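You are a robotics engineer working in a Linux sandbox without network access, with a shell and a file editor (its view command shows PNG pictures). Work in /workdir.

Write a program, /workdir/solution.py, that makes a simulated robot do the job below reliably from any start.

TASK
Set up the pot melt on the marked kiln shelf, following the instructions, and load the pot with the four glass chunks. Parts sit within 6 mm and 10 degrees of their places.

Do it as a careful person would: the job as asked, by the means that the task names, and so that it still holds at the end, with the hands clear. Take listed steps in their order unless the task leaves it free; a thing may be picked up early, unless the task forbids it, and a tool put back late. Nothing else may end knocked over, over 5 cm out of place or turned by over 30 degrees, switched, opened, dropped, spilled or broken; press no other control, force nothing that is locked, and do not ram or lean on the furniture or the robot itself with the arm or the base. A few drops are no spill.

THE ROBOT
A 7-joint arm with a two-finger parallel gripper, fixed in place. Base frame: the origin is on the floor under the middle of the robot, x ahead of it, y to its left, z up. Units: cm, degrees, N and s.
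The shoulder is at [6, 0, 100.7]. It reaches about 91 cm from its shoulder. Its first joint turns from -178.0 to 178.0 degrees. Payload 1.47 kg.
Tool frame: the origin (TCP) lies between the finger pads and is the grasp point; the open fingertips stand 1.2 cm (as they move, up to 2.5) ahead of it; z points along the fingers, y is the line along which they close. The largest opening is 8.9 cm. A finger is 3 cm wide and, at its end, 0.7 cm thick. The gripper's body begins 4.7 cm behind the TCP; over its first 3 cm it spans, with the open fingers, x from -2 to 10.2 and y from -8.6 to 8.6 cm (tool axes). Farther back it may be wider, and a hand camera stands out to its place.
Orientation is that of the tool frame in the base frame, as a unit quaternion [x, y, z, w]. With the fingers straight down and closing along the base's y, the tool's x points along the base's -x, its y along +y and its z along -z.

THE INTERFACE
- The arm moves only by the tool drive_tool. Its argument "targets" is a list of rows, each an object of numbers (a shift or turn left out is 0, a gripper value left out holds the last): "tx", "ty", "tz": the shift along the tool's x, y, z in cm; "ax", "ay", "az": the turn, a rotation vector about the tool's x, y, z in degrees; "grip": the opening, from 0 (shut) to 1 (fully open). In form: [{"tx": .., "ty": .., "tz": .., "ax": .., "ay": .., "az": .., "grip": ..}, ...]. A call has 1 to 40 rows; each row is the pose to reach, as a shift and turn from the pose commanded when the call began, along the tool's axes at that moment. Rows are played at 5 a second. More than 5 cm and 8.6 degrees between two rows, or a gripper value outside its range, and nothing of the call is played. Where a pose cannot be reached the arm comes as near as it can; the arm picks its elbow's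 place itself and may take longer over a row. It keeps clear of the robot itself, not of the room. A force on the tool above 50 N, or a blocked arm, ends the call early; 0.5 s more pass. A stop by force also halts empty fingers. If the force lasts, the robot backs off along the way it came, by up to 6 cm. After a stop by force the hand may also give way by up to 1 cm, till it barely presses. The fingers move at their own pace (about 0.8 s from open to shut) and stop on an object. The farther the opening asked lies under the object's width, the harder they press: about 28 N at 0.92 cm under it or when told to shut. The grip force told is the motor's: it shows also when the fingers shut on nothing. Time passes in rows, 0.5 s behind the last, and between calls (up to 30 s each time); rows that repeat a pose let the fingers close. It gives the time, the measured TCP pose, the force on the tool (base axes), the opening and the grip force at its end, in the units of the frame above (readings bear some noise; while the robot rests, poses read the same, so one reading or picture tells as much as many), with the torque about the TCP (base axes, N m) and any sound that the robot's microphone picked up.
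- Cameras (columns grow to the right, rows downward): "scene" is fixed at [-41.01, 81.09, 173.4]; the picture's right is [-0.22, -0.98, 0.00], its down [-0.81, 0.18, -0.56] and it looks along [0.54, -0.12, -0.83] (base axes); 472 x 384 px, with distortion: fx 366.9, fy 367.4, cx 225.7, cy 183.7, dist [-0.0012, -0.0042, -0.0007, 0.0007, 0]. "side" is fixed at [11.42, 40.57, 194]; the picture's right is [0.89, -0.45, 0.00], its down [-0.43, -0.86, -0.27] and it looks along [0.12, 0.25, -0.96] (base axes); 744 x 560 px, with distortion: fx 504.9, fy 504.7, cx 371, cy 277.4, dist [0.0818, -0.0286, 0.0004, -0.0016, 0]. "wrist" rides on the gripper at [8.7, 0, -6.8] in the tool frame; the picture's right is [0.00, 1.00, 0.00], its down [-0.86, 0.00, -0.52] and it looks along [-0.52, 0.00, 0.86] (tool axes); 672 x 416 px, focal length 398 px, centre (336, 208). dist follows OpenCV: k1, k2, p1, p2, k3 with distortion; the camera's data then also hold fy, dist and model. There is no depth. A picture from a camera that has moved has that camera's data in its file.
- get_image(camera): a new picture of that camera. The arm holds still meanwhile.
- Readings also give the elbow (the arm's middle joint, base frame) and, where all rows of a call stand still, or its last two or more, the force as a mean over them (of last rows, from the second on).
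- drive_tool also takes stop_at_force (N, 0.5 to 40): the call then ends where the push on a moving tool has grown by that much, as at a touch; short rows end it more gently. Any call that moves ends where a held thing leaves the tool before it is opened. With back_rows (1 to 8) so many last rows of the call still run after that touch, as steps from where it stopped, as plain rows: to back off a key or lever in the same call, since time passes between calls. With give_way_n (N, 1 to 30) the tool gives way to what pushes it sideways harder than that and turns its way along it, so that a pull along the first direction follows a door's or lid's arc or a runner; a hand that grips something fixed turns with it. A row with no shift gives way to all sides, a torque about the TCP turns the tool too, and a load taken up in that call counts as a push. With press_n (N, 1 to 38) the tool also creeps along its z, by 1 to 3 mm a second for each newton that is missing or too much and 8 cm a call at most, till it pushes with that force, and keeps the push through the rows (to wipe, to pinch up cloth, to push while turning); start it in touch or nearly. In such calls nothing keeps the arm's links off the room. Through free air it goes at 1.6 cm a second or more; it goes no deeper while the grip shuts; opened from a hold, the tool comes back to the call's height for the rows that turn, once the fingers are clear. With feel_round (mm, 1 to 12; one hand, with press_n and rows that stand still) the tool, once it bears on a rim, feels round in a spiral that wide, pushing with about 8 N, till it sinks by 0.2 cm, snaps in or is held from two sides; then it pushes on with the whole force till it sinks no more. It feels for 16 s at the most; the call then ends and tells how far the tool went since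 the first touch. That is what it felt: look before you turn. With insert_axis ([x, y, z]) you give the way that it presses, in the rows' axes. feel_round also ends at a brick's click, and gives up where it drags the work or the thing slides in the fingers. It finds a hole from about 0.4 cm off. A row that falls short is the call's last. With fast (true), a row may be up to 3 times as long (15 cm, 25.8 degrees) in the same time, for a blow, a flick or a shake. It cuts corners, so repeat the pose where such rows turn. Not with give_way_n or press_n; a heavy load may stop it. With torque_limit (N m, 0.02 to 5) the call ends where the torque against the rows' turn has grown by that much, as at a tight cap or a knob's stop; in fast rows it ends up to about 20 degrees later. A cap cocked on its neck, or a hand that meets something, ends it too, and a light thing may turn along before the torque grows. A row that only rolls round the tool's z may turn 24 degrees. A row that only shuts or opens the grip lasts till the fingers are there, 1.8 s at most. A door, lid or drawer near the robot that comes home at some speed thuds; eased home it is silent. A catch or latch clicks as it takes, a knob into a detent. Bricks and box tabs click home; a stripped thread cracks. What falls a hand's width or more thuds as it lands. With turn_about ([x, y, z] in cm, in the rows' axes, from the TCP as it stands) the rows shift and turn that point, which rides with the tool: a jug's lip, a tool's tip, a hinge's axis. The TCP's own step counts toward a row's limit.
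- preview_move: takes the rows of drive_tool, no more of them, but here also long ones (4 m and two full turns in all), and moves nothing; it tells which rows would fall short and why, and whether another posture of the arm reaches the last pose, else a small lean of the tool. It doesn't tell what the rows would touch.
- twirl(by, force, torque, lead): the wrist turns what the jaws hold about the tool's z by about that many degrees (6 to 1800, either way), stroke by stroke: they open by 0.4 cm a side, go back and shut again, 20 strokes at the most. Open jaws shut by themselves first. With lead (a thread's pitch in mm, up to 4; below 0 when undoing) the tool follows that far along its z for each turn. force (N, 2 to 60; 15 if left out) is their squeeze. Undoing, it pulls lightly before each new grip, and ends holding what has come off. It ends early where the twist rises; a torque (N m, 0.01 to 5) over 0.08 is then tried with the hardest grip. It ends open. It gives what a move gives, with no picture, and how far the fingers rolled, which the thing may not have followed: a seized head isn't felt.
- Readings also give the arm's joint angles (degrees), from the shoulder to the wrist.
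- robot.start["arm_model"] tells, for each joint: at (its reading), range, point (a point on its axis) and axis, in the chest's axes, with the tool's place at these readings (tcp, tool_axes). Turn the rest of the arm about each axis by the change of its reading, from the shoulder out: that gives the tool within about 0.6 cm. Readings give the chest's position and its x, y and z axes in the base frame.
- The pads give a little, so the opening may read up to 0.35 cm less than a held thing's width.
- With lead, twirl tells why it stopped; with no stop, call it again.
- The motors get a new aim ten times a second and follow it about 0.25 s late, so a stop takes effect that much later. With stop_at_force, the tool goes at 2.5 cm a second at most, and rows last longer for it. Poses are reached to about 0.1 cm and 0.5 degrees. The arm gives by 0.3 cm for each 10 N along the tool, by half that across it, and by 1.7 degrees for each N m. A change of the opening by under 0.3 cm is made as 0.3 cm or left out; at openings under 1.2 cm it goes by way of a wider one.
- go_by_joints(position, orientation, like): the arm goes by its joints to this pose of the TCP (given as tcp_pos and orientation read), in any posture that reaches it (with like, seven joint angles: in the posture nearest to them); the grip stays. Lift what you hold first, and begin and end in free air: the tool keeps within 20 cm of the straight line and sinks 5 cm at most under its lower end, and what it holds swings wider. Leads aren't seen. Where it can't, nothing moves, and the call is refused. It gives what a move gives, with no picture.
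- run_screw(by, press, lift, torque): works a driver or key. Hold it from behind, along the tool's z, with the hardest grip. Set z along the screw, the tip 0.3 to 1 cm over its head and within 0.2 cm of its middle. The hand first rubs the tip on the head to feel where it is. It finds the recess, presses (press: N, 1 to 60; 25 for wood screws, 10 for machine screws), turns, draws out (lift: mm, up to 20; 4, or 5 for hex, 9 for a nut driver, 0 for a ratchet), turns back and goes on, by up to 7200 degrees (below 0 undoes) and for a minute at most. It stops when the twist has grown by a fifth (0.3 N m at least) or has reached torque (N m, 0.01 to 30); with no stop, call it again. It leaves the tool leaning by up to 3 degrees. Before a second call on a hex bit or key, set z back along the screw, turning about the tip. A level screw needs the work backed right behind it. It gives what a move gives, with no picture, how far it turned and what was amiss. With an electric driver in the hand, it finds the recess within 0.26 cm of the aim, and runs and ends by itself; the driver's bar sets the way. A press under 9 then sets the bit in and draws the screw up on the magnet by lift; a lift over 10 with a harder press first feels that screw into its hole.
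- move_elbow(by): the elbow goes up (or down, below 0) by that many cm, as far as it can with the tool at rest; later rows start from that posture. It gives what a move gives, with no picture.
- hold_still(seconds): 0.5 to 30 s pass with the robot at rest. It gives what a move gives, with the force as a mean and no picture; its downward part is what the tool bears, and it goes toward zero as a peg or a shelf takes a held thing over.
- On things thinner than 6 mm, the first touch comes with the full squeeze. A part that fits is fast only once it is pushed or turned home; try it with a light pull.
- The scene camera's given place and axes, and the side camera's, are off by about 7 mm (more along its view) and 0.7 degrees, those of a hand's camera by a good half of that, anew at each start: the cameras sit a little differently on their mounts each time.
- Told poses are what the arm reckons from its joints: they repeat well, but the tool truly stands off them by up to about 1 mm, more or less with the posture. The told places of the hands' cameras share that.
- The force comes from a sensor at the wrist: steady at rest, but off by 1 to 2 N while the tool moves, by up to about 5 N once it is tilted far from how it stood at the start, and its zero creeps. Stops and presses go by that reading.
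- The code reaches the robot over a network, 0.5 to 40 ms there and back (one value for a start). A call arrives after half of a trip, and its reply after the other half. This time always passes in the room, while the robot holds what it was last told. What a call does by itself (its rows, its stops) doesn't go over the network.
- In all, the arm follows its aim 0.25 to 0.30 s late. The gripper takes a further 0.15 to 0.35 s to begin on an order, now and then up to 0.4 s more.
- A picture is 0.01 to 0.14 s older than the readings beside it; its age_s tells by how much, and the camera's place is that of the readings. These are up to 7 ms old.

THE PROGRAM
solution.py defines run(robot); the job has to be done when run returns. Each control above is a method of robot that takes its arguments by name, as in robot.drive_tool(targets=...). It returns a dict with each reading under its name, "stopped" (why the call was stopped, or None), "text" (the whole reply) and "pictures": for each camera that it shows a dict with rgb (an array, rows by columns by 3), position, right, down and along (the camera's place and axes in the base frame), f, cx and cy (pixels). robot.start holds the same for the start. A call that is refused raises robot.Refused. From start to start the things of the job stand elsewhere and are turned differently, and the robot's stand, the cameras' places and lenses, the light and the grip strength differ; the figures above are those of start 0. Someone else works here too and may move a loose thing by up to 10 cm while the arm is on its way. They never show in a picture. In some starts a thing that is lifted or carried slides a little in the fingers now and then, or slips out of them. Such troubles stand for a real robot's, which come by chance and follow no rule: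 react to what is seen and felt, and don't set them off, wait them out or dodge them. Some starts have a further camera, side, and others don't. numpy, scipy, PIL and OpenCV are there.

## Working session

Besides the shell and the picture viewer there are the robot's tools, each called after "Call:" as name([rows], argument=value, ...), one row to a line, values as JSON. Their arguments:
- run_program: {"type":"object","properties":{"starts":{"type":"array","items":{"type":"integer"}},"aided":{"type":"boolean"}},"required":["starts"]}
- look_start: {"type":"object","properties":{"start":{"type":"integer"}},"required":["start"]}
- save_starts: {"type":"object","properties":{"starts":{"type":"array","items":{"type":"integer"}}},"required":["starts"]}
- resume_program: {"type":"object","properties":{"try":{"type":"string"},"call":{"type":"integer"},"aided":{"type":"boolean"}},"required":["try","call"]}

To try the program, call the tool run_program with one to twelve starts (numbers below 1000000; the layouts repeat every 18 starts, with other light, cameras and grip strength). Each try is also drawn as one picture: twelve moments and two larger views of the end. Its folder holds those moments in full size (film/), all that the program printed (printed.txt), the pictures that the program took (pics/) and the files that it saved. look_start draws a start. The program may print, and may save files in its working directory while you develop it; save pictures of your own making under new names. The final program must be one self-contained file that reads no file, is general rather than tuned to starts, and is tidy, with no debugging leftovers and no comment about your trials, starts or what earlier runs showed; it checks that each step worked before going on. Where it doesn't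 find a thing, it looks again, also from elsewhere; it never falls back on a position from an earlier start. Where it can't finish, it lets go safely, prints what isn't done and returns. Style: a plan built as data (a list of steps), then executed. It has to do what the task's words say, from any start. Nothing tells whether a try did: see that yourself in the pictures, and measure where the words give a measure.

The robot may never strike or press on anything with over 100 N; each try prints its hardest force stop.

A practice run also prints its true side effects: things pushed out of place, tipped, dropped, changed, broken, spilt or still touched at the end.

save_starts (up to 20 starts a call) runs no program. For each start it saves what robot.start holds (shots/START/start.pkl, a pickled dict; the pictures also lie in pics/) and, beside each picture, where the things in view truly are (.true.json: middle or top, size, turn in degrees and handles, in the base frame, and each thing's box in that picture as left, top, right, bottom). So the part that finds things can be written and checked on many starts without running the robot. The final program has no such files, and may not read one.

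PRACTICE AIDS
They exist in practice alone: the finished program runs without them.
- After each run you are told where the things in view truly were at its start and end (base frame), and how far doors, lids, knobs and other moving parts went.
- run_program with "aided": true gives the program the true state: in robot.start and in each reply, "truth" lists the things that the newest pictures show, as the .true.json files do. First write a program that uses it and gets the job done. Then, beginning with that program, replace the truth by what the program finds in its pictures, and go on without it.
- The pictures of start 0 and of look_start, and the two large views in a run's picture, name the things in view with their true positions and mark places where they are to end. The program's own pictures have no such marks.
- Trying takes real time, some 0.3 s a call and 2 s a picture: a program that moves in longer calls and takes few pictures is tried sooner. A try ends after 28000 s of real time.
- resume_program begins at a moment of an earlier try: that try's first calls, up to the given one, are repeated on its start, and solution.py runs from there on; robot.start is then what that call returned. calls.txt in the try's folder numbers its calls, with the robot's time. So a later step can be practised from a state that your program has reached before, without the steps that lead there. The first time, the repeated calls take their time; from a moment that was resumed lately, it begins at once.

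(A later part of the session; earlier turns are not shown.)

```bash
cd /workdir; cat src/a_shapes.py src/b_vision.py
```

```text
"""Sets up a pot melt on the marked kiln shelf and loads the pot with four glass chunks.

Everything is found with the hand camera, by fitting the known shapes of the parts to the edges
in its pictures. Lengths are in cm, angles in degrees, and poses are 4 x 4 matrices.
"""
from collections import Counter
from dataclasses import dataclass, replace
from functools import lru_cache
from itertools import product

import cv2
import numpy as np
from numpy.linalg import inv, norm
from scipy.spatial import ConvexHull, KDTree
from scipy.spatial.transform import Rotation


# ---------------------------------------------------------------------------------------------
# Geometry
# ---------------------------------------------------------------------------------------------

UP = np.array([0.0, 0.0, 1.0])


def pose(at=(0, 0, 0), turn=(0, 0, 0)):
    """The pose with this origin and rotation vector."""
    result = np.eye(4)
    result[:3, :3] = cv2.Rodrigues(np.radians(np.array(turn, float)))[0]
    result[:3, 3] = at
    return result


def spin(angle):
    return pose(turn=(0, 0, angle))


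def shifted(frame, by):
    return pose(by) @ frame


def apply(frame, points):
    return np.asarray(points, float) @ frame[:3, :3].T + frame[:3, 3]


def turn_of(frame):
    return Rotation.from_matrix(frame[:3, :3]).as_rotvec(degrees=True)


def bearing(vector):
    return np.degrees(np.arctan2(vector[..., 1], vector[..., 0]))


def heading(angle):
    return np.array([np.cos(np.radians(angle)), np.sin(np.radians(angle)), 0.0])


def angle_between(a, b):
    return np.degrees(np.arccos(np.clip(np.dot(a, b) / (norm(a) * norm(b)), -1, 1)))


def tilt_of(frame):
    return angle_between(frame[:3, 2], UP)


def gap(a, b):
    """The distance and the angle between two poses."""
    return norm(a[:3, 3] - b[:3, 3]), norm(turn_of(inv(a) @ b))


def wrap(angle, period=360.0):
    return (angle + period / 2) % period - period / 2


def box(x, y, z):
    return np.array(list(product(x, y, z)), float)


def segment(a, b, count):
    """Samples of a straight edge, each a point and a direction."""
    a, b = np.array(a, float), np.array(b, float)
    points = np.linspace(a, b, count + 2)[1:-1]
    return np.c_[points, np.tile((b - a) / norm(b - a), (count, 1))]


def rectangle(x, y, z, counts):
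    corners = [(x[0], y[0], z), (x[1], y[0], z), (x[1], y[1], z), (x[0], y[1], z)]
    return np.vstack([segment(corners[i - 1], corners[i], counts[(i + 1) % 2]) for i in range(4)])


def circle(radius, z, count):
    a = np.arange(count) * 2 * np.pi / count
    return np.c_[radius * np.cos(a), radius * np.sin(a), np.full(count, z),
                 -np.sin(a), np.cos(a), np.zeros(count)]


def staves(section, count=24):
    """A round wall with this section of (radius, z) points, as convex pieces."""
    step = 360 / count
    return [np.array([r * heading(step * (i + side)) + z * UP
                      for r, z in section for side in (-0.6, 0.6)]) for i in range(count)]


class Shape:
    """A body made of convex solids, with samples of its edges and of its inside."""

    def __init__(self, solids, edges=np.zeros((0, 6)), inside=np.zeros((0, 3)), drawn=False, middle=None):
        self.solids, self.corners = solids, np.vstack(solids)
        self.edges, self.inside, self.drawn = edges, inside, drawn
        self.cloud = np.vstack([self.corners, edges[:, :3], inside])
        self.size = np.ptp(self.corners, axis=0)
        self.middle = self.corners.min(0) + self.size / 2 if middle is None else np.array(middle)
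        self.radius = norm(self.corners - self.middle, axis=1).max()
        faces = [np.unique(ConvexHull(s).equations.round(4), axis=0) for s in solids]
        most = max(map(len, faces))
        self.planes = np.array([np.pad(f, ((0, most - len(f)), (0, 0)), "edge") for f in faces])

    def resting(self, turn, on=(0, 0, 0)):
        """The pose, turned so, with the middle over that point and the lowest corner at its height."""
        lowest = apply(turn, self.corners)[:, 2].min()
        return shifted(turn, on - apply(turn, self.middle) * (1, 1, 0) - lowest * UP)

    def _heights(self, points):
        return np.tensordot(points, self.planes[..., :3], (-1, -1)) + self.planes[..., 3]

    def distance(self, points):
        """How far the points lie outside, at least; negative for those within."""
        return self._heights(points).max(-1).min(-1)

    def hides(self, eye, points):
        """Which points the body hides from the eye; those on its surface that face the eye are seen."""
        a, b = self._heights(eye) + 0.04, self._heights(points) + 0.04
        crossing = a / np.where(np.abs(a - b) < 1e-9, 1e-9, a - b)
        enters = np.where(a - b > -1e-9, crossing, 0).max(-1)
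        leaves = np.where(a - b > -1e-9, 1, crossing).min(-1)
        return (np.maximum(enters, 0) < np.minimum(leaves, 1)).any(-1)


# ---------------------------------------------------------------------------------------------
# The parts. Each frame has its origin in the middle of the foot; notch and bar run along x.
# ---------------------------------------------------------------------------------------------

SHELF_TOP, NOTCH_FLOOR, BAR_SIDE = 1.4, 4.2, 1.2
POT_FOOT, POT_FLOOR = 0.6, 1.2  # the pot's narrow foot goes down between the bars
POST_X, POST_Y = 7.2, 2.9
SIDES = (-1, 1)

SLAB = [box((-9.5, 9.5), (-9.5, 9.5), (0, SHELF_TOP))]
SHELF = Shape(SLAB, rectangle((-9.47, 9.47), (-9.47, 9.47), SHELF_TOP - 0.05, (36, 36)),
              box(np.linspace(-9, 9, 13), np.linspace(-9, 9, 13), (SHELF_TOP,)))
CIRCLE = Shape(SLAB, circle(5.36, SHELF_TOP, 36), drawn=True)
MARKS = Shape(SLAB, np.vstack([circle(5.36, SHELF_TOP, 48)] + [
    rectangle(i * POST_X + np.array([-1.413, 1.413]), j * POST_Y + np.array([-1.413, 1.413]),
              SHELF_TOP, (5, 5)) for i, j in product(SIDES, SIDES)]), drawn=True)

RING = Shape(staves([(5.0, 0), (5.2, 0), (5.0, 2.2), (5.2, 2.2)]),
             np.vstack([circle(r, z, 48) for r in (4.99, 5.19) for z in (0, 2.19)]),
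             np.vstack([circle(5.1, z, 24)[:, :3] for z in (0.7, 1.4)]))

POST = Shape([box((-1.28, 1.28), (-1.28, 1.28), (0, 4.17))]
             + [box((-1.28, 1.28), (0.71 * s, 1.28 * s), (3, 4.88)) for s in SIDES],
             np.vstack([rectangle((-1.28, 1.28), (0.71 * s, 1.28 * s), 4.88, (8, 2)) for s in SIDES]
                       + [rectangle((-1.28, 1.28), (-0.71, 0.71), 4.17, (6, 4)),
                          rectangle((-1.28, 1.28), (-1.28, 1.28), 0, (6, 6))]
                       + [segment((1.28 * i, 1.28 * j, 0), (1.28 * i, 1.28 * j, 4.88), 9)
                          for i, j in product(SIDES, SIDES)]),
             box((-0.9, 0, 0.9), (-0.9, 0.9), (0.5, 1.8, 3.1, 4.4)))

NOTCH = Shape(POST.solids, np.vstack(  # a faint seam runs round the post at the notch's floor
    [rectangle((-1.28, 1.28), (-1.28, 1.28), 4.17, (20, 20)), rectangle((-1.28, 1.28), (-0.71, 0.71), 4.88, (6, 0))]
    + [segment((1.28 * i, 0.71 * j, 4.17), (1.28 * i, 0.71 * j, 4.88), 4) for i, j in product(SIDES, SIDES)]))

BAR = Shape([box((-9, 9), (-0.59, 0.59), (0.01, 1.19))],
            np.vstack([rectangle((-8.98, 8.98), (-0.585, 0.585), z, (30, 5)) for z in (0.02, 1.17)]),
            box(np.linspace(-8.6, 8.6, 24), (0,), (0.6,)))

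BAR_ENDS, PAST_BAR_ENDS = (Shape(BAR.solids, np.vstack(edges)) for edges in (
    [rectangle((7.9 * s, 8.98 * s), (-0.585, 0.585), z, (3, 6))[6:] for s in SIDES for z in (0.02, 1.17)],
    [segment((9.3 * s, y, z), (10.5 * s, y, z), 5) for s in SIDES for y in (-0.585, 0.585) for z in (0.02, 1.17)]))

POT = Shape(staves([(3.62, POT_FOOT), (4.2, POT_FOOT), (4.55, 5.6), (5.0, 5.6)])
            + [np.vstack([circle(r, z, 8)[:, :3] for z in (bottom, POT_FLOOR)])
               for r, bottom in ((4.0, POT_FOOT), (2.1, 0))],
            np.vstack([circle(5.0, 5.6, 64), circle(4.55, 5.6, 32), circle(4.19, 0.68, 48),
                       circle(3.73, POT_FLOOR, 32), circle(0.67, POT_FLOOR, 12)]),
            np.vstack([circle(3.51 + 0.186 * z, z, 24)[:, :3] for z in (2.2, 3.2, 4.4)]))

SQUARE = np.array([(1.0, 1, 0), (-1, 1, 0), (-1, -1, 0), (1, -1, 0)])


def chunk_corners(shoulders, top):
    """A glass chunk has a square foot, a wider shoulder with corners at these heights, and a skewed top."""
    return np.array([0.95 * SQUARE, 1.1 * SQUARE + np.outer(shoulders, UP), top])


def chunk_shape(tiers):
    edges = [segment(tier[i - 1], tier[i], 5) for tier in tiers for i in range(4)]
    edges += [segment(low[i], high[i], 2) for low, high in zip(tiers, tiers[1:]) for i in range(4)]
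    return Shape([np.vstack(tiers)], np.vstack(edges), box((-0.7, 0, 0.7), (-0.7, 0, 0.7), (0.5, 1.2)))


def chunk_outlines(shoulders, top):
    """Such a chunk on each face that it can rest on, in each quarter turn."""
    foot, shoulder, top = tiers = chunk_corners(shoulders, top)
    faces = [(foot, 0), (top[::-1], 0)] + [((top[i - 1], top[i], shoulder[i], shoulder[i - 1]), i) for i in range(4)]
    outlines = []
    for (face, side), angle in product(faces, range(0, 360, 90)):
        z = np.cross(face[2] - face[0], face[3] - face[1])
        y = np.cross(z, heading(90 * side + 90))
        axes = np.array([np.cross(y, z), y, z])
        turned = apply(spin(angle), tiers @ (axes.T / norm(axes, axis=1)))
        low, high = turned.min((0, 1)), turned.max((0, 1))
        outlines.append(chunk_shape(turned - (low + high) / 2 + (high - low) / 2 * UP))
    return tuple(outlines)


# All chunks are handled as this one block; their own outlines serve to recognise them.
CHUNK = chunk_shape(chunk_corners([0.95] * 4, 0.73 * SQUARE + 1.9 * UP))
YELLOW, GREEN, BLUE, WHITE = (chunk_outlines(*corners) for corners in (
    ((1.1, 0.86, 0.85, 1.3), [(0.58, 0.89, 1.88), (-0.65, 0.95, 1.86), (-0.58, -0.72, 1.95), (0.82, -0.9, 1.89)]),
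    ((0.83, 0.89, 1.0, 1.04), [(0.63, 0.73, 1.95), (-0.67, 0.92, 2.07), (-0.82, -0.53, 1.96), (0.87, -0.53, 1.89)]),
    ((0.85, 0.94, 0.85, 1.2), [(0.67, 0.77, 1.94), (-0.55, 0.7, 1.82), (-0.68, -0.75, 1.7), (0.68, -0.77, 2.03)]),
    ((0.63, 1.0, 1.1, 0.77), [(0.65, 0.7, 1.76), (-0.85, 0.87, 1.75), (-0.56, -0.67, 1.92), (0.73, -0.95, 1.87)])))

CHUNK_BULK = Shape([box((-1.1, 1.1), (-1.1, 1.1), (0, 2.0))],
                   np.vstack([rectangle((-1.1, 1.1), (-1.1, 1.1), z, (3, 3)) for z in (0, 1, 2)]))

SOCKET_BOXES = [((-1.75, 1.75), (-1.95, 0.25), (9.1, 12.9)), ((-4.2, 4.2), (0.3, 1.1), (6.8, 15.2)),
                ((-4.95, 4.95), (1.2, 8.0), (0, 15.9))]
SOCKET = Shape([box(*b) for b in SOCKET_BOXES],
               np.vstack([rectangle(x, y, level, (12, 4)) for x, y, z in SOCKET_BOXES for level in z]
                         + [segment((side, y[0], z[0]), (side, y[0], z[1]), 8)
                            for x, y, z in SOCKET_BOXES for side in x]),
               box((-1.1, 0, 1.1), (-1.4, -0.6), (10, 11, 12)), middle=(0, -1, 11))


@dataclass(frozen=True)
class Kind:
    """A sort of part. Its colour is told by logarithms of ratios, against those of the bench."""
    name: str
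    shape: Shape
    count: int
    period: float     # it looks alike again after this turn; 0 where it is round
    width: float      # between the jaws
    redness: tuple                # range of log(red / green)
    yellowness: tuple = (-9, 9)   # range of log(green / blue)
    sallowness: tuple = (-9, 9)   # range of yellowness less redness, which shadows don't change
    darkness: float = 0.0         # if given, its brightness is at most this share of its surroundings'
    showing: float = 0.7          # the share of it that shows this colour for sure
    glare: int = 0                # if given, highlights up to so many pixels wide count as its colour
    outlines: tuple = ()          # the shapes that it may show, where its own shape is only a rough one


KINDS = {kind.name: kind for kind in (
    Kind("pot", POT, 1, 0, 0.8, (0.42, 1.4), sallowness=(-0.9, 0.0)),
    Kind("ring", RING, 1, 0, 0.5, (-0.15, 0.3), sallowness=(-0.2, 0.1), darkness=0.75),
    Kind("post", POST, 4, 180, 2.6, (-0.02, 0.32), sallowness=(0.09, 0.35)),
    Kind("bar", BAR, 2, 180, 1.2, (-0.05, 0.2), sallowness=(0.035, 0.135)),
    Kind("yellow chunk", CHUNK, 1, 90, 2.2, (0.0, 0.45), (0.6, 9), (0.45, 9), showing=0.4, glare=21, outlines=YELLOW),
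    Kind("green chunk", CHUNK, 1, 90, 2.2, (-9, -0.08), (0.33, 9), showing=0.4, glare=21, outlines=GREEN),
    Kind("blue chunk", CHUNK, 1, 90, 2.2, (-9, 0.2), (-9, -0.2), showing=0.4, glare=21, outlines=BLUE),
    Kind("white chunk", CHUNK, 1, 90, 2.2, (-0.08, 0.2), sallowness=(0.02, 0.125), showing=0.6, outlines=WHITE),
)}
TINGED = {KINDS["white chunk"]: replace(KINDS["white chunk"], redness=(-0.06, 0.33), sallowness=(-0.12, 0.13))}
KILN_SOCKET = Kind("socket", SOCKET, 1, 360, 0, (-0.3, 0.3), sallowness=(-0.3, 0.3), darkness=0.45)


@dataclass(eq=False)
class Part:
    kind: Kind
    pose: np.ndarray
    score: float = 0.0
    sightings: int = 0
    step: object = None  # the step of the plan in which it was put in its place

    @property
    def middle(self):
        return apply(self.pose, self.kind.shape.middle)

    @property
    def body(self):
        return self.kind.shape, self.pose

    @property
    def heights(self):
        return apply(self.pose, self.kind.shape.corners)[:, 2]


# ---------------------------------------------------------------------------------------------
# The hand, in the tool frame
# ---------------------------------------------------------------------------------------------

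FULL_OPENING = 8.9
CAMERA = pose((8.65, 0, -6.735), (0, -31.15, 0)) @ spin(90)


def fingertip(opening):
    """How far the fingertips stand ahead of the TCP."""
    return np.sqrt(5.8 ** 2 - (opening / 2 - 0.8) ** 2) - 3.27


@lru_cache(maxsize=64)
def _hand(opening):
    tip, inner = fingertip(opening), opening / 2
    seen_tip = np.sqrt(5.517 ** 2 - (inner - 0.908) ** 2) - 3.241
    solids = [box((-2.7, 2.7), (-5.2, 5.2), (-14, -4.7)), box((-4, 4), (-4.5, 4.5), (-30, -11)),
              box((-6, -2), (-1.9, 1.9), (-13, -8)), box((2, 9), (-0.7, 0.7), (-13, -8)),
              apply(CAMERA, box((-1.4, 1.4), (-1.4, 1.4), (-2.8, -0.3)))]
    edges, skin = [], []
    for s in SIDES:
        pad, back, step = s * inner, s * (inner + 0.69), s * (inner + 1.4)
        solids += [box((-1.6, 1.6), (pad, back), (tip - 3.8, tip)),
                   box((-1.0, 1.0), (pad, step + 0.15 * s), (tip - 3.8, tip - 1.05)),
                   np.vstack([box((-1.6, 1.6), (pad, step), (tip - 3.4,)),
                              box((-1.6, 1.6), (pad, s * (inner + 2.6)), (tip - 5.3,)),
                              box((-0.8, 0.8), (pad, s * (5.4 + 0.77 * inner)), (-7, -3.3 - 0.4 * inner))])]
        edges += [segment((1.594, s * (inner + 0.25), seen_tip), (1.594, back, seen_tip), 5),
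                  segment((1.594, back, seen_tip), (1.594, back, seen_tip - 1), 6),
                  segment((0.778, step, seen_tip - 0.9), (0.778, step, seen_tip - 2.3), 8),
                  segment((1.3, pad + 0.015 * s, seen_tip + 0.13), (-1.3, pad + 0.015 * s, seen_tip + 0.13), 8),
< truncated lines 320-461 >
....field(sigma), self.project(apply(frame, edges[:, :3]) + shifts[:, None]))
        return (found[..., 0] * (nx * nx - ny * ny) + found[..., 1] * 2 * nx * ny).mean(1), len(edges)

    def evidence(self, shape, frame, bodies=(), shifts=np.zeros((1, 3))):
        """The agreement, summed over the edge samples that are in sight."""
        return np.multiply(*self.agreement(shape, frame, bodies, shifts))

    def coloured(self, kind, frame, bodies=(), shifts=np.zeros((1, 3))):
        """The share of the part that shows its colour at each shift, and the share that is in view."""
        points = apply(frame, kind.shape.inside)
        shown = self.shows(points, bodies)
        if not shown.any():
            return np.zeros(len(shifts)), 0.0
        return sample(self.tint(kind), self.project(points[shown] + shifts[:, None])).mean(1), shown.mean()

    def match(self, seen_as, edges, reach, drawn):
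        """The nearest clear edge (or drawn line) across each edge sample: pixel, normal, weight."""
        pixels, normals = self.outline(seen_as, edges)
        steps = np.arange(-reach - 2.5, reach + 2.6, 0.5)
        across = pixels[:, None] + steps[:, None] * normals[:, None]
        along = normals[:, None, ::-1] * (-1, 1)
        profile = sum(sample(self.signal, across + k * along) for k in (-1.5, 0, 1.5)) / 3
        light = profile[..., 0]
        if drawn:
            strength = (light[:, 8:] + light[:, :-8]) / 2 - light[:, 4:-4]
            strength -= 0.15 * np.abs(light[:, 8:] - light[:, :-8])
        else:
            strength = norm(profile[:, 5:-3] - profile[:, 3:-5], axis=2)
        strength /= light.mean(1, keepdims=True) + 20
        before, here, after, steps = strength[:, :-2], strength[:, 1:-1], strength[:, 2:], steps[5:-5]
        peaks = np.where((here > before) & (here >= after), np.maximum(here, 0), 0)
        best = np.arange(len(edges)), np.argmax(np.sqrt(peaks) * np.exp(-(steps / reach) ** 2), axis=1)
        bend = np.minimum(before[best] - 2 * here[best] + after[best], -1e-9)
        offset = steps[best[1]] + 0.25 * np.clip((before[best] - after[best]) / bend, -1, 1)
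        weight = np.clip((peaks[best] - 0.015) / 0.05, 0, 1)
        weight *= self.framed(across[:, 4]) & self.framed(across[:, -5])
        return pixels + offset[:, None] * normals, normals, weight


# ---------------------------------------------------------------------------------------------
# Fitting and finding
# ---------------------------------------------------------------------------------------------

def adjust(sights, poses, spread, reaches):
    """Finds the numbers x, about 0 by that spread, for which the edges lie best on the pictures.

    A sight is (view, edges, drawn), and poses(x) gives each one's pose in its camera's frame.
    """
    x, firmness = np.zeros(len(spread)), np.diag(1 / np.square(spread))
    for reach in reaches:
        matches = [view.match(seen_as, edges, reach, drawn) if len(edges) else None
                   for (view, edges, drawn), seen_as in zip(sights, poses(x))]
        if not any(matches):
            break

        def misses(values):
            return np.concatenate([((view.pixels(apply(seen_as, edges[:, :3])) - m[0]) * m[1]).sum(1)
                                   for (view, edges, _), seen_as, m in zip(sights, poses(values), matches) if m])

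        trust, miss = np.concatenate([m[2] for m in matches if m]), misses(x)
        slopes = np.array([(misses(x + 1e-3 * unit) - miss) / 1e-3 for unit in np.eye(len(x))]).T
        change = np.zeros(len(x))
        for _ in range(6):
            weighted = slopes.T * trust / (1 + ((miss + slopes @ change) / (0.3 * reach)) ** 2)
            change = -np.linalg.solve(weighted @ slopes + firmness, weighted @ miss + firmness @ x)
        x = x + change
    return x


STANDING = (1.0, 1.0, 0.002, 0.01, 0.01, 10.0)
UPRIGHT = (1.0, 1.0, 1.0, 0.01, 0.01, 10.0)
LOOSE = (1.0, 1.0, 1.0, 10.0, 10.0, 10.0)


def fit(views, shape, frame, spread=STANDING, bodies=(), axes=np.eye(4), slack=0.35):
    """The pose near this one at which the shape fits the views best.

    The spread tells how free it is to shift along and to turn about the given axes, and the
    slack how far off its edges may lie to begin with.
    """
    pivot = axes.copy()
    pivot[:3, 3] = apply(frame, shape.middle)
    local, cameras = inv(pivot) @ frame, [inv(view.camera) @ pivot for view in views]
    sights = [(view, view.edges_of(shape, frame, bodies), shape.drawn) for view in views]
    reach = max(3.0, slack * max(view.scale(pivot[:3, 3]) for view in views))
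    last = 4.0 if shape is CHUNK else 2.0
    x = adjust(sights, lambda x: [camera @ pose(x[:3], x[3:]) @ local for camera in cameras],
               spread, np.round(np.geomspace(max(reach, last), last, 4) * 2) / 2)
    return pivot @ pose(x[:3], x[3:]) @ local


def likeliest(views, kind, frame, bodies):
    """The shape, of those that such a part may show, that the views bear out best."""
    views = [view for view in views if view.framed(view.project(frame[:3, 3]))]
    if not views or not kind.outlines:
        return kind.shape
    return max(kind.outlines, key=lambda shape: sum(
        view.agreement(shape, frame, bodies, sigma=view.scale(frame[:3, 3]) // 14 + 1)[0][0] for view in views))


def locate(views, kind, frame, bodies=(), spread=STANDING):
    """Fits a part, by default one that keeps its height and tilt. A bar is also slid along till its ends fit."""
    frame = fit(views, kind.shape, frame, spread, bodies)
    if kind.outlines:
        frame = fit(views, likeliest(views, kind, frame, bodies), frame, spread, bodies, slack=0.2)
    if kind.shape is BAR:
        steps = np.arange(-4.5, 4.51, 0.1)
        shifts, scores = steps[:, None] * frame[:3, 0], -0.3 * np.abs(steps)
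        for view, (shape, sign) in product(views, ((BAR_ENDS, 1), (PAST_BAR_ENDS, -1))):
            scores += sign * np.maximum(view.evidence(shape, frame, bodies, shifts), 0)
        frame = fit(views, BAR, shifted(frame, shifts[np.argmax(scores)]), spread, bodies, slack=0.15)
    return frame


def judge(view, kind, frame, bodies=(), least=0.4):
    """How well the view bears out such a part there, from 0 to 1; None if it shows too little."""
    colour, shown = view.coloured(kind, frame, bodies)
    if shown < least:
        return None
    coarse = kind.shape is CHUNK and view.scale(frame[:3, 3]) > 14
    edges, asked = view.agreement(likeliest([view], kind, frame, bodies), frame, bodies, sigma=2.0 if coarse else 1.0)
    return float(max(edges[0], 0) * min(1.0, colour[0] / kind.showing)) if asked else None


def rate(views, kind, frame, bodies=()):
    """The mean judgement of the views that show the place, and their number."""
    scores = [s for s in (judge(view, kind, frame, bodies) for view in views) if s is not None]
    return (float(np.mean(scores)) if scores else 0.0), len(scores)


def sort_out_post(views, frame, bodies):
    """Of the four ways in which a post can fill about this space, the one that the views bear out."""
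    kind, about = KINDS["post"], pose(POST.middle)
    frames = [locate(views, kind, frame @ about @ spin(angle) @ pose(turn=(flip, 0, 0)) @ inv(about), bodies, LOOSE)
              for angle, flip in product((0, 90), (0, 180))]
    return max(frames, key=lambda f: rate(views, kind, f, bodies)[0]
               + np.mean([view.evidence(NOTCH, f, bodies) for view in views]) / 100)


def in_fingers(view, kind, last, bodies):
    """The pose of a held part, and how well it is seen. It may have sunk and swung between the pads."""
    shape = likeliest([view], kind, last, bodies)
    pads = pose(apply(view.tool, (0, 0, 1.7)), (0, 0, bearing(view.tool[:3, 1]) - 90))
    sinks = np.arange(-0.2, 2.3, 0.1)[:, None] * -UP
    guesses = []
    for swing in range(-24, 25, 4):
        frame = pads @ pose(turn=(0, swing, 0)) @ inv(pads) @ last
        scores = view.agreement(shape, frame, bodies, sinks, 2.5)[0] - 0.006 * abs(swing)
        guesses.append((scores.max(), shifted(frame, sinks[np.argmax(scores)])))
    starts = [last] + [frame for _, frame in sorted(guesses, key=lambda g: -g[0])[:2]]
    spread = (0.03, 0.01, 0.1, 0.1, 0.3, 0.1) if kind.period else (0.3, 0.1, 0.3, 2, 2, 0.01)
    frames = [fit([view], shape, frame, spread, bodies, pads, 0.2) for frame in starts]
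    scores = [judge(view, kind, frame, bodies, 0.15) or 0.0 for frame in frames]
    merits = [score - 0.012 * gap(last, f)[1] - 0.06 * gap(last, f)[0] for score, f in zip(scores, frames)]
    best = int(np.argmax(merits))
    return (last if shape is BAR else frames[best]), scores[best]


STANDS = {shape: [(0, 0, 0)] for shape in (RING, POST, BAR, POT, CHUNK, SOCKET)}
LIES = {**STANDS, POST: [(0, 0, 0), (90, 0, 0), (0, 90, 0), (180, 0, 0)]}
TIPPED = {RING: [(a, 0, 0) for a in (10, 21, 32, 44, 57)], POT: [(a, 0, 0) for a in (12, 26, 40, 54, 67, 80)],
          BAR: [(0, a, 0) for a in (6, 13, 22, 32)], CHUNK: [(30, 0, 0)],
          POST: [a * axis for a in (18, 55, 72, 108, 125) for axis in np.eye(3)[:2]]
          + [turn_of(pose(turn=(90, 0, 0)) @ spin(a)) for a in (30, 60, 120, 150)]}
ANYHOW = {shape: LIES[shape] + rests for shape, rests in TIPPED.items()}


def turns_of(kind, rest=(0, 0, 0)):
    """The turns to try for a part that is tipped by this rotation vector."""
    step = 3 if kind.shape is BAR else 10 if kind.period or norm(rest) > 30 else 20
    period = 360 if norm(rest) % 180 else kind.period or step
    return [spin(a) @ pose(turn=rest) for a in np.arange(0, period, step)]


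def sweep(view, kind, middles, turns, bodies=(), keep=6):
    """Tries a part in these turns with its middle at these points, and gives the best poses with their scores."""
    shape, tried = kind.shape, []
    if not len(middles):
        return []
    cells = np.unique(np.floor(middles[:, :2] / 6), axis=0, return_inverse=True)[1].ravel()
    for cell in np.unique(cells):
        points = middles[cells == cell]
        centre = points.mean(0)
        near = [b for b in bodies if norm(apply(b[1], b[0].middle) - centre) < b[0].radius + shape.radius + 8]
        sigma = 2.0 if view.scale(centre) < 16 else 3.5
        for turn in turns:
            frame = shifted(turn, centre - apply(turn, shape.middle))
            colour, shown = view.coloured(kind, frame, near, points - centre)
            likely = np.flatnonzero(colour > 0.6 * kind.showing)
            if shown >= 0.3 and len(likely):
                edges = view.agreement(shape, frame, near, points[likely] - centre, sigma)[0]
                scores = edges * np.minimum(colour[likely] + 0.9 - kind.showing, 1)
                best = np.argmax(scores)
                tried.append((scores[best], shifted(frame, points[likely[best]] - centre)))
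    chosen = []
    for score, frame in sorted(tried, key=lambda t: -t[0]):
        if score < 0.15 or len(chosen) == keep:
            break
        if all(norm(apply(frame, shape.middle) - apply(f, shape.middle)) > 0.9
               or norm(turn_of(inv(f) @ frame)) > 25 for _, f in chosen):
            chosen.append((score, frame))
    return chosen


def likely_middles(view, kind, z, centre=None, radius=np.inf):
    """Points at height z where the middle of such a part may be, judging by colour."""
    if centre is None:
        centre = view.on_level(view.centre[None], z)[0]
    span, step = min(radius, 45), 0.4 if view.scale(centre) < 16 else 0.25
    offsets = np.arange(-span, span + 0.01, step)
    points = box(centre[0] + offsets, centre[1] + offsets, (z,))
    points = points[norm(points[:, :2] - centre[:2], axis=1) <= radius]
    pixels = view.project(points)
    points, pixels = points[view.framed(pixels)], pixels[view.framed(pixels)]
    if kind.shape is RING or not len(points):
        return points
    tint = blur(view.tint(kind), {POT: 12, SOCKET: 8}.get(kind.shape, 1.5))
    if kind.shape is BAR:
        tint *= norm(view.field(4.0 if view.scale(centre) < 16 else 8.0), axis=2) > 0.6
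    return points[sample(tint, pixels) > (0.8 if kind.shape is SOCKET else 0.5)]


def clashes(a, b, depth=0.35):
    """Whether two bodies would have to pass through each other."""
    apart = norm(apply(a[1], a[0].middle) - apply(b[1], b[0].middle))
    if apart > a[0].radius + b[0].radius:
        return False
    if apart < (1.0 if a[0] is b[0] else 3.0 if {a[0], b[0]} == {RING, POT} else 0.0):
        return True
    return any(p[0].distance(apply(inv(p[1]) @ q[1], q[0].cloud)).min() < -depth for p, q in ((a, b), (b, a)))


def find_shelf(view, heights):
    """The shelf's pose by its drawn circle, squares and outline, or None."""
    pixels = box(np.arange(20, view.size[0] - 20, 3), np.arange(20, view.size[1] - 20, 3), (0,))[:, :2]
    centres = [view.on_level(view.centre[None] * (1, 0.7), z)[0] for z in heights]
    points = np.array([view.on_level(pixels, z + SHELF_TOP) - SHELF_TOP * UP for z in heights])
    roundness = np.array([view.agreement(CIRCLE, pose(c), shifts=p - c, sigma=2.0)[0]
                          for c, p in zip(centres, points)])
    found = []
    for _ in range(8):
        level, best = np.unravel_index(np.argmax(roundness), roundness.shape)
        roundness[:, norm(pixels - pixels[best], axis=1) < 20] = 0
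        frame = fit([view], CIRCLE, pose(points[level, best]), (1, 1, 3, 0.01, 0.01, 0.01))
        frame = max((frame @ spin(a) for a in range(0, 180, 3)),
                    key=lambda f: sum(view.agreement(s, f, sigma=2.0)[0][0] for s in (MARKS, SHELF)))
        frame = fit([view], MARKS, frame, (1, 1, 3, 0.01, 0.01, 10))
        (marks, asked), (outline, _) = view.agreement(MARKS, frame), view.agreement(SHELF, frame, sigma=2.0)
        if asked > 0.7 * len(MARKS.edges):
            found.append((min(marks[0], outline[0]), frame))
    score, frame = max(found, key=lambda f: f[0], default=(0, None))
    return frame if score > 0.5 else None


def calibrate(views, shelf, optics):
    """Finds the camera's true mount from the shelf's marks and the fingers; gives the shelf's pose."""
    sights = [(view, view.edges_of(MARKS, shelf), True) for view in views]
    sights += [(view, hand(view.opening).edges, False) for view in views]
    for reaches in ((22, 16, 10, 6), (6, 4, 3, 2)):
        def state(x):
            return shelf @ pose(x[:3], (0, 0, x[3])), optics.mount @ pose(x[4:7], x[7:])

        def poses(x):
            frame, mount = state(x)
            return [inv(view.told @ mount) @ frame for view in views] + [inv(CAMERA @ mount)] * len(views)

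        shelf, optics.mount = state(adjust(sights, poses, [2, 2, 2, 3] + [0.5] * 3 + [0.5] * 3, reaches))
    return shelf


def learn_bench_colour(views, shelf, optics):
    around = apply(shelf, np.vstack([rectangle((-h, h), (-h, h), 0, (40, 40))[:, :3] for h in (11.5, 13)]))
    optics.bench_colour = np.median(np.vstack([
        sample(view.colour, view.project(around))[view.shows(around)] for view in views]), axis=0)
```

```bash
cd /workdir; sed -n 315,333p src/a_shapes.py; sed -n 1,132p src/b_vision.py; cat src/c_arm.py
```

```text
                              box((-0.8, 0.8), (pad, s * (5.4 + 0.77 * inner)), (-7, -3.3 - 0.4 * inner))])]
        edges += [segment((1.594, s * (inner + 0.25), seen_tip), (1.594, back, seen_tip), 5),
                  segment((1.594, back, seen_tip), (1.594, back, seen_tip - 1), 6),
                  segment((0.778, step, seen_tip - 0.9), (0.778, step, seen_tip - 2.3), 8),
                  segment((1.3, pad + 0.015 * s, seen_tip + 0.13), (-1.3, pad + 0.015 * s, seen_tip + 0.13), 8),
                  segment((-1.466, pad + 0.015 * s, seen_tip - 0.3), (-1.466, pad + 0.015 * s, seen_tip - 2), 6)]
        skin += [segment((x * wide, s * (inner + low), tip - start), (x * wide, s * (inner + high), tip - end), 5)
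                 for x in SIDES for wide, low, start, high, end in
                 ((1.6, 0.69, 0, 0.69, 3.4), (1.0, 1.55, 1.05, 1.55, 3.8), (1.6, 1.4, 3.4, 2.6, 5.3))]
    return Shape(solids, np.vstack(edges)), Shape(solids[5:], np.vstack(skin))


def hand(opening):
    """The whole hand; its edges are the outline of the fingers as the hand camera sees it."""
    return _hand(round(float(opening), 2))[0]


def fingers(opening):
    return _hand(round(float(opening), 2))[1]


# ---------------------------------------------------------------------------------------------
# Pictures
# ---------------------------------------------------------------------------------------------

def sample(image, pixels):
    flat = np.asarray(pixels, np.float32).reshape(len(pixels), -1, 2)
    values = cv2.remap(image, flat, None, cv2.INTER_LINEAR, borderMode=cv2.BORDER_CONSTANT)
    return values.reshape(np.shape(pixels)[:-1] + image.shape[2:])


def blur(image, sigma):
    return cv2.GaussianBlur(image, (0, 0), sigma)


def closed(image, width):
    return cv2.morphologyEx(image, cv2.MORPH_CLOSE, np.ones((width, width), np.uint8))


def within(values, bounds, soft):
    return np.clip(np.minimum(values - bounds[0], bounds[1] - values) / soft + 0.5, 0, 1)


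class Optics:
    """What is learnt about the hand camera: how it sits, and what colour it gives the bench."""

    def __init__(self):
        self.mount = np.eye(4)
        self.bench_colour = np.zeros(2, np.float32)


class View:
    """One picture of the hand camera."""

    def __init__(self, picture, opening, optics):
        self.optics, self.opening = optics, opening
        self.focal, self.centre = picture["f"], np.array([picture["cx"], picture["cy"]]) - 0.5
        axes = np.c_[picture["right"], picture["down"], picture["along"]]
        self.told = pose(picture["position"], Rotation.from_matrix(axes).as_rotvec(degrees=True))
        self.tool = self.told @ inv(CAMERA)
        rgb = np.asarray(picture["rgb"], np.float32)[..., :3]
        self.size = np.array(rgb.shape[1::-1])
        red, green, blue = cv2.split(blur(rgb, 0.7))
        self.signal = np.dstack([(red + green + blue) / 3, 1.5 * (red - green), 1.5 * (green - blue)])
        self.colour = -np.diff(np.log(blur(rgb, 1.4) + 10), axis=2)
        self._fields, self._tints = {}, {}

    @property
    def camera(self):
        return self.told @ self.optics.mount

    def pixels(self, seen):
        """Where points that are given in the camera's frame lie in the picture."""
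        return seen[..., :2] / np.maximum(seen[..., 2:], 0.5) * self.focal + self.centre

    def project(self, points):
        return self.pixels(apply(inv(self.camera), points))

    def on_level(self, pixels, z):
        """The points at height z that these pixels show."""
        camera = self.camera
        rays = np.c_[(pixels - self.centre) / self.focal, np.ones(len(pixels))] @ camera[:3, :3].T
        return camera[:3, 3] + rays * ((z - camera[2, 3]) / np.minimum(rays[:, 2:], -1e-3))

    def scale(self, point):
        """Pixels to a cm at that point."""
        return self.focal / norm(point - self.camera[:3, 3])

    def framed(self, pixels):
        return ((pixels > 4) & (pixels < self.size - 5)).all(-1)

    def shows(self, points, bodies=()):
        """Which points lie in the picture, hidden neither by the fingers nor by those bodies."""
        shown, eye = self.framed(self.project(points)), self.camera[:3, 3]
        rays = (points - eye) / norm(points - eye, axis=1, keepdims=True)
        for shape, frame in [(fingers(self.opening), self.tool), *bodies]:
            middle = apply(frame, shape.middle) - eye
            near = shown & (middle @ middle - (rays @ middle) ** 2 < shape.radius ** 2)
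            if near.any():
                local = inv(frame)
                shown[near] = ~shape.hides(apply(local, eye), apply(local, points[near]))
        return shown

    def edges_of(self, shape, frame, bodies=()):
        """The shape's edge samples that are in sight, but for those seen nearly end on."""
        points = apply(frame, shape.edges[:, :3])
        rays = points - self.camera[:3, 3]
        end_on = np.abs((rays * (shape.edges[:, 3:] @ frame[:3, :3].T)).sum(1)) > 0.96 * norm(rays, axis=1)
        return shape.edges[self.shows(points, [(shape, frame), *bodies]) & ~end_on]

    def outline(self, seen_as, edges):
        """Pixels and unit normals of the edges of a shape with that pose in the camera's frame."""
        points = apply(seen_as, edges[:, :3])
        pixels = self.pixels(points)
        along = self.pixels(points + 0.05 * edges[:, 3:] @ seen_as[:3, :3].T) - pixels
        return pixels, along[:, ::-1] * (-1, 1) / (norm(along, axis=1, keepdims=True) + 1e-9)

    def field(self, sigma):
        """The direction of the picture's edges as cosine and sine of the doubled angle."""
        if sigma not in self._fields:
            light = blur(self.signal[..., 0], 2)[..., None] + 20
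            dx, dy = (cv2.Sobel(self.signal, cv2.CV_32F, *d, scale=1 / 8) / light for d in ((1, 0), (0, 1)))
            xx, yy, xy = (blur(p.sum(2), sigma) for p in (dx * dx, dy * dy, dx * dy))
            self._fields[sigma] = np.dstack([xx - yy, 2 * xy]) / (xx + yy + 0.0005 / sigma)[..., None]
        return self._fields[sigma]

    def tint(self, kind):
        """How well each pixel's colour fits that kind of part, from 0 to 1."""
        if kind not in self._tints:
            red, yellow = cv2.split(self.colour - self.optics.bench_colour)
            fit = (within(red, kind.redness, 0.05) * within(yellow, kind.yellowness, 0.05)
                   * within(yellow - red, kind.sallowness, 0.025))
            if kind.glare:
                fit = closed(fit * (blur(fit, 1.5) > 0.4), kind.glare)
            if kind.darkness:
                light = blur(self.signal[..., 0], 1) + 10
                fit *= within(light / closed(light, 81), (-1, kind.darkness), 0.2)
            self._tints[kind] = fit.astype(np.float32)
        return self._tints[kind]

    def agreement(self, shape, frame, bodies=(), shifts=np.zeros((1, 3)), sigma=1.0):
        """How well the picture's edges follow the shape at each shift, and how many were asked."""
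        edges = self.edges_of(shape, frame, bodies)
        if len(edges) < 8:
            return np.zeros(len(shifts)), 0
        nx, ny = self.outline(inv(self.camera) @ frame, edges)[1].T
        found = sample(self.field(sigma), self.project(apply(frame, edges[:, :3]) + shifts[:, None]))
        return (found[..., 0] * (nx * nx - ny * ny) + found[..., 1] * 2 * nx * ny).mean(1), len(edges)

    def evidence(self, shape, frame, bodies=(), shifts=np.zeros((1, 3))):
        """The agreement, summed over the edge samples that are in sight."""


# ---------------------------------------------------------------------------------------------
# The arm
# ---------------------------------------------------------------------------------------------

SHOULDER = np.array([6.0, 0.0, 100.7])
FLIP = pose(turn=(180, 0, 0))


class Mishap(Exception):
    """Something went wrong that another attempt may mend."""


class NoWay(Mishap):
    """No grasp was found that does what is asked."""


def pointing_down(direction, lean=0.0):
    """The tool with its camera on this side and its fingers leaning toward that side."""
    return spin(direction) @ FLIP @ pose(turn=(0, lean, 0))


def azimuth(point):
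    return bearing(point - SHOULDER)


def swing_of(tool):
    """The rotation vector that takes the tool's axis from straight down to where it points."""
    axis = np.cross(-UP, tool[:3, 2])
    return axis / max(norm(axis), 1e-9) * angle_between(-UP, tool[:3, 2])


def direction_of(tool):
    """The side on which the camera would be if the tool were swung back to straight down."""
    return bearing(tool[..., :3, 0] + tool[..., :3, 2] * tool[..., 2, :1] / (1.0001 - tool[..., 2, 2:3]))


def roll_of(tool):
    """About the angle of the last joint; 0 where the camera points away from the robot."""
    return wrap(azimuth(tool[..., :3, 3]) - direction_of(tool))


def spare_reach(tool):
    """How far the arm is from being stretched out."""
    axis = tool[..., :3, 2]
    flange = tool[..., :3, 3] - 24.7 * axis - SHOULDER
    along = (flange * axis).sum(-1)
    return 64.85 - np.hypot(along, norm(flange - along[..., None] * axis, axis=-1) - 7.6)


def way(start, goal, shares, start_roll=None):
    """Poses on a straight way, rolling round the side on which the last joint has no stop."""
    if start_roll is None:
        start_roll = roll_of(start)
    turn = wrap(azimuth(goal[:3, 3]) - azimuth(start[:3, 3])) - (roll_of(goal) - start_roll)
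    first, last = (np.r_[p[:3, 3], swing_of(p)] for p in (start, goal))
    between = [first + share * (last - first) for share in shares]
    return [pose(b[:3], b[3:]) @ pointing_down(direction_of(start) + share * turn)
            for b, share in zip(between, shares)]


def viewpoint(point, distance, roll=0.0, lean=31.0):
    """A tool pose within reach from which the camera looks at the point."""
    across = heading(azimuth(point) - 90)
    for outward in range(0, 45, 3):
        tool = pose(turn=outward * across) @ pointing_down(azimuth(point) - roll, lean)
        tool = shifted(tool, point - apply(tool @ CAMERA, distance * UP))
        if spare_reach(tool) > 2.5:
            break
    return tool


class Arm:
    """Moves the tool to poses in the base frame, and takes pictures."""

    def __init__(self, robot):
        self.robot, self.optics = robot, Optics()
        self._read(robot.start)

    def _read(self, reply):
        self.pose = pose(reply["tcp_pos"], Rotation.from_quat(reply["orientation"]).as_rotvec(degrees=True))
        self.opening, self.joints = reply["opening"], reply["joint angles"]
        return reply["stopped"]

    def _rows(self, poses):
        steps = [inv(self.pose) @ p for p in poses]
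        return [dict(zip(("tx", "ty", "tz", "ax", "ay", "az"), map(float, np.r_[s[:3, 3], turn_of(s)])))
                for s in steps]

    def _way(self, goal, shares):
        roll = self.joints[6] + wrap(roll_of(self.pose) - self.joints[6])
        return way(self.pose, goal, shares, roll)

    def _extent(self, goal):
        poses = self._way(goal, np.linspace(0, 1, 5))
        return np.sum([gap(a, b) for a, b in zip(poses, poses[1:])], axis=0)

    def move(self, goal, opening=None, pace=4.0):
        """Goes straight to the goal through free air, starting and ending gently."""
        distance, angle = self._extent(goal)
        count = int(np.ceil(np.pi / 2 * max(distance / pace, angle / 7.5, 1)))
        if count > 38 or angle > 170:
            self.move(self._way(goal, [0.5])[0], opening, pace)
            return self.move(goal, opening, pace)
        shares = (1 - np.cos(np.linspace(0, np.pi, count + 1)[1:])) / 2
        rows = self._rows(self._way(goal, shares) + [goal])
        if opening is not None:
            rows = [dict(row, grip=opening / FULL_OPENING) for row in rows]
        stopped = self._read(self.robot.drive_tool(targets=rows))
        if stopped:
            raise Mishap(f"a move was stopped: {stopped}")

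    def reach(self, goal, opening=None, pace=4.0):
        """Moves, and checks that the tool got there."""
        for _ in range(2):
            self.move(goal, opening, pace)
            distance, angle = gap(self.pose, goal)
            if distance < 0.6 and angle < 2:
                return
        raise Mishap("the arm fell short of a pose")

    def settle(self, goal):
        """Takes out what the joints' friction leaves of a move."""
        for _ in range(4):
            distance, angle = gap(self.pose, goal)
            if distance < 0.05 and angle < 0.2:
                break
            self.move(goal, pace=1.0)

    def feel(self, goal, step, force):
        """Creeps toward the goal; tells whether a touch ended the move."""
        distance, angle = self._extent(goal)
        count = int(np.clip(np.ceil(max(distance / step, angle / 4)), 1, 39))
        rows = self._rows(self._way(goal, np.linspace(0, 1, count + 1)[1:]) + [goal])
        return bool(self._read(self.robot.drive_tool(targets=rows, stop_at_force=force)))

    def lower(self, goal):
        """Goes to a pose near things, and stops if it touches one."""
        if self.feel(goal, 0.5, 6):
            raise Mishap("the way down was not free")

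    def rise(self, z, pace=3.0):
        if self.pose[2, 3] < z - 0.1:
            self.move(shifted(self.pose, (z - self.pose[2, 3]) * UP), pace=pace)

    def grip(self, opening):
        self._read(self.robot.drive_tool(targets=[{"grip": opening / FULL_OPENING}] * 4))

    def can_pass(self, poses):
        """Asks the robot whether it can go through these poses, one after the other."""
        stations, start = [], self.pose
        for goal in poses:
            stations += way(start, goal, (0.25, 0.5, 0.75, 1)) if gap(start, goal)[1] > 30 else [goal]
            start = goal
        return "would fall short" not in self.robot.preview_move(targets=self._rows(stations))

    def raise_elbow(self):
        """Brings an elbow that has swung out to the side back up; the tool must be in free air."""
        if abs(self.joints[2]) > 40:
            like = [azimuth(self.pose[:3, 3]), 0, 0, 120, 0, 40, roll_of(self.pose)]
            self._read(self.robot.go_by_joints(
                position=self.pose[:3, 3].tolist(), like=[float(a) for a in like],
                orientation=Rotation.from_matrix(self.pose[:3, :3]).as_quat().tolist()))

    def look(self):
        picture = self.robot.get_image(camera="wrist")["pictures"]["wrist"]
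        return View(picture, self.opening, self.optics)
```

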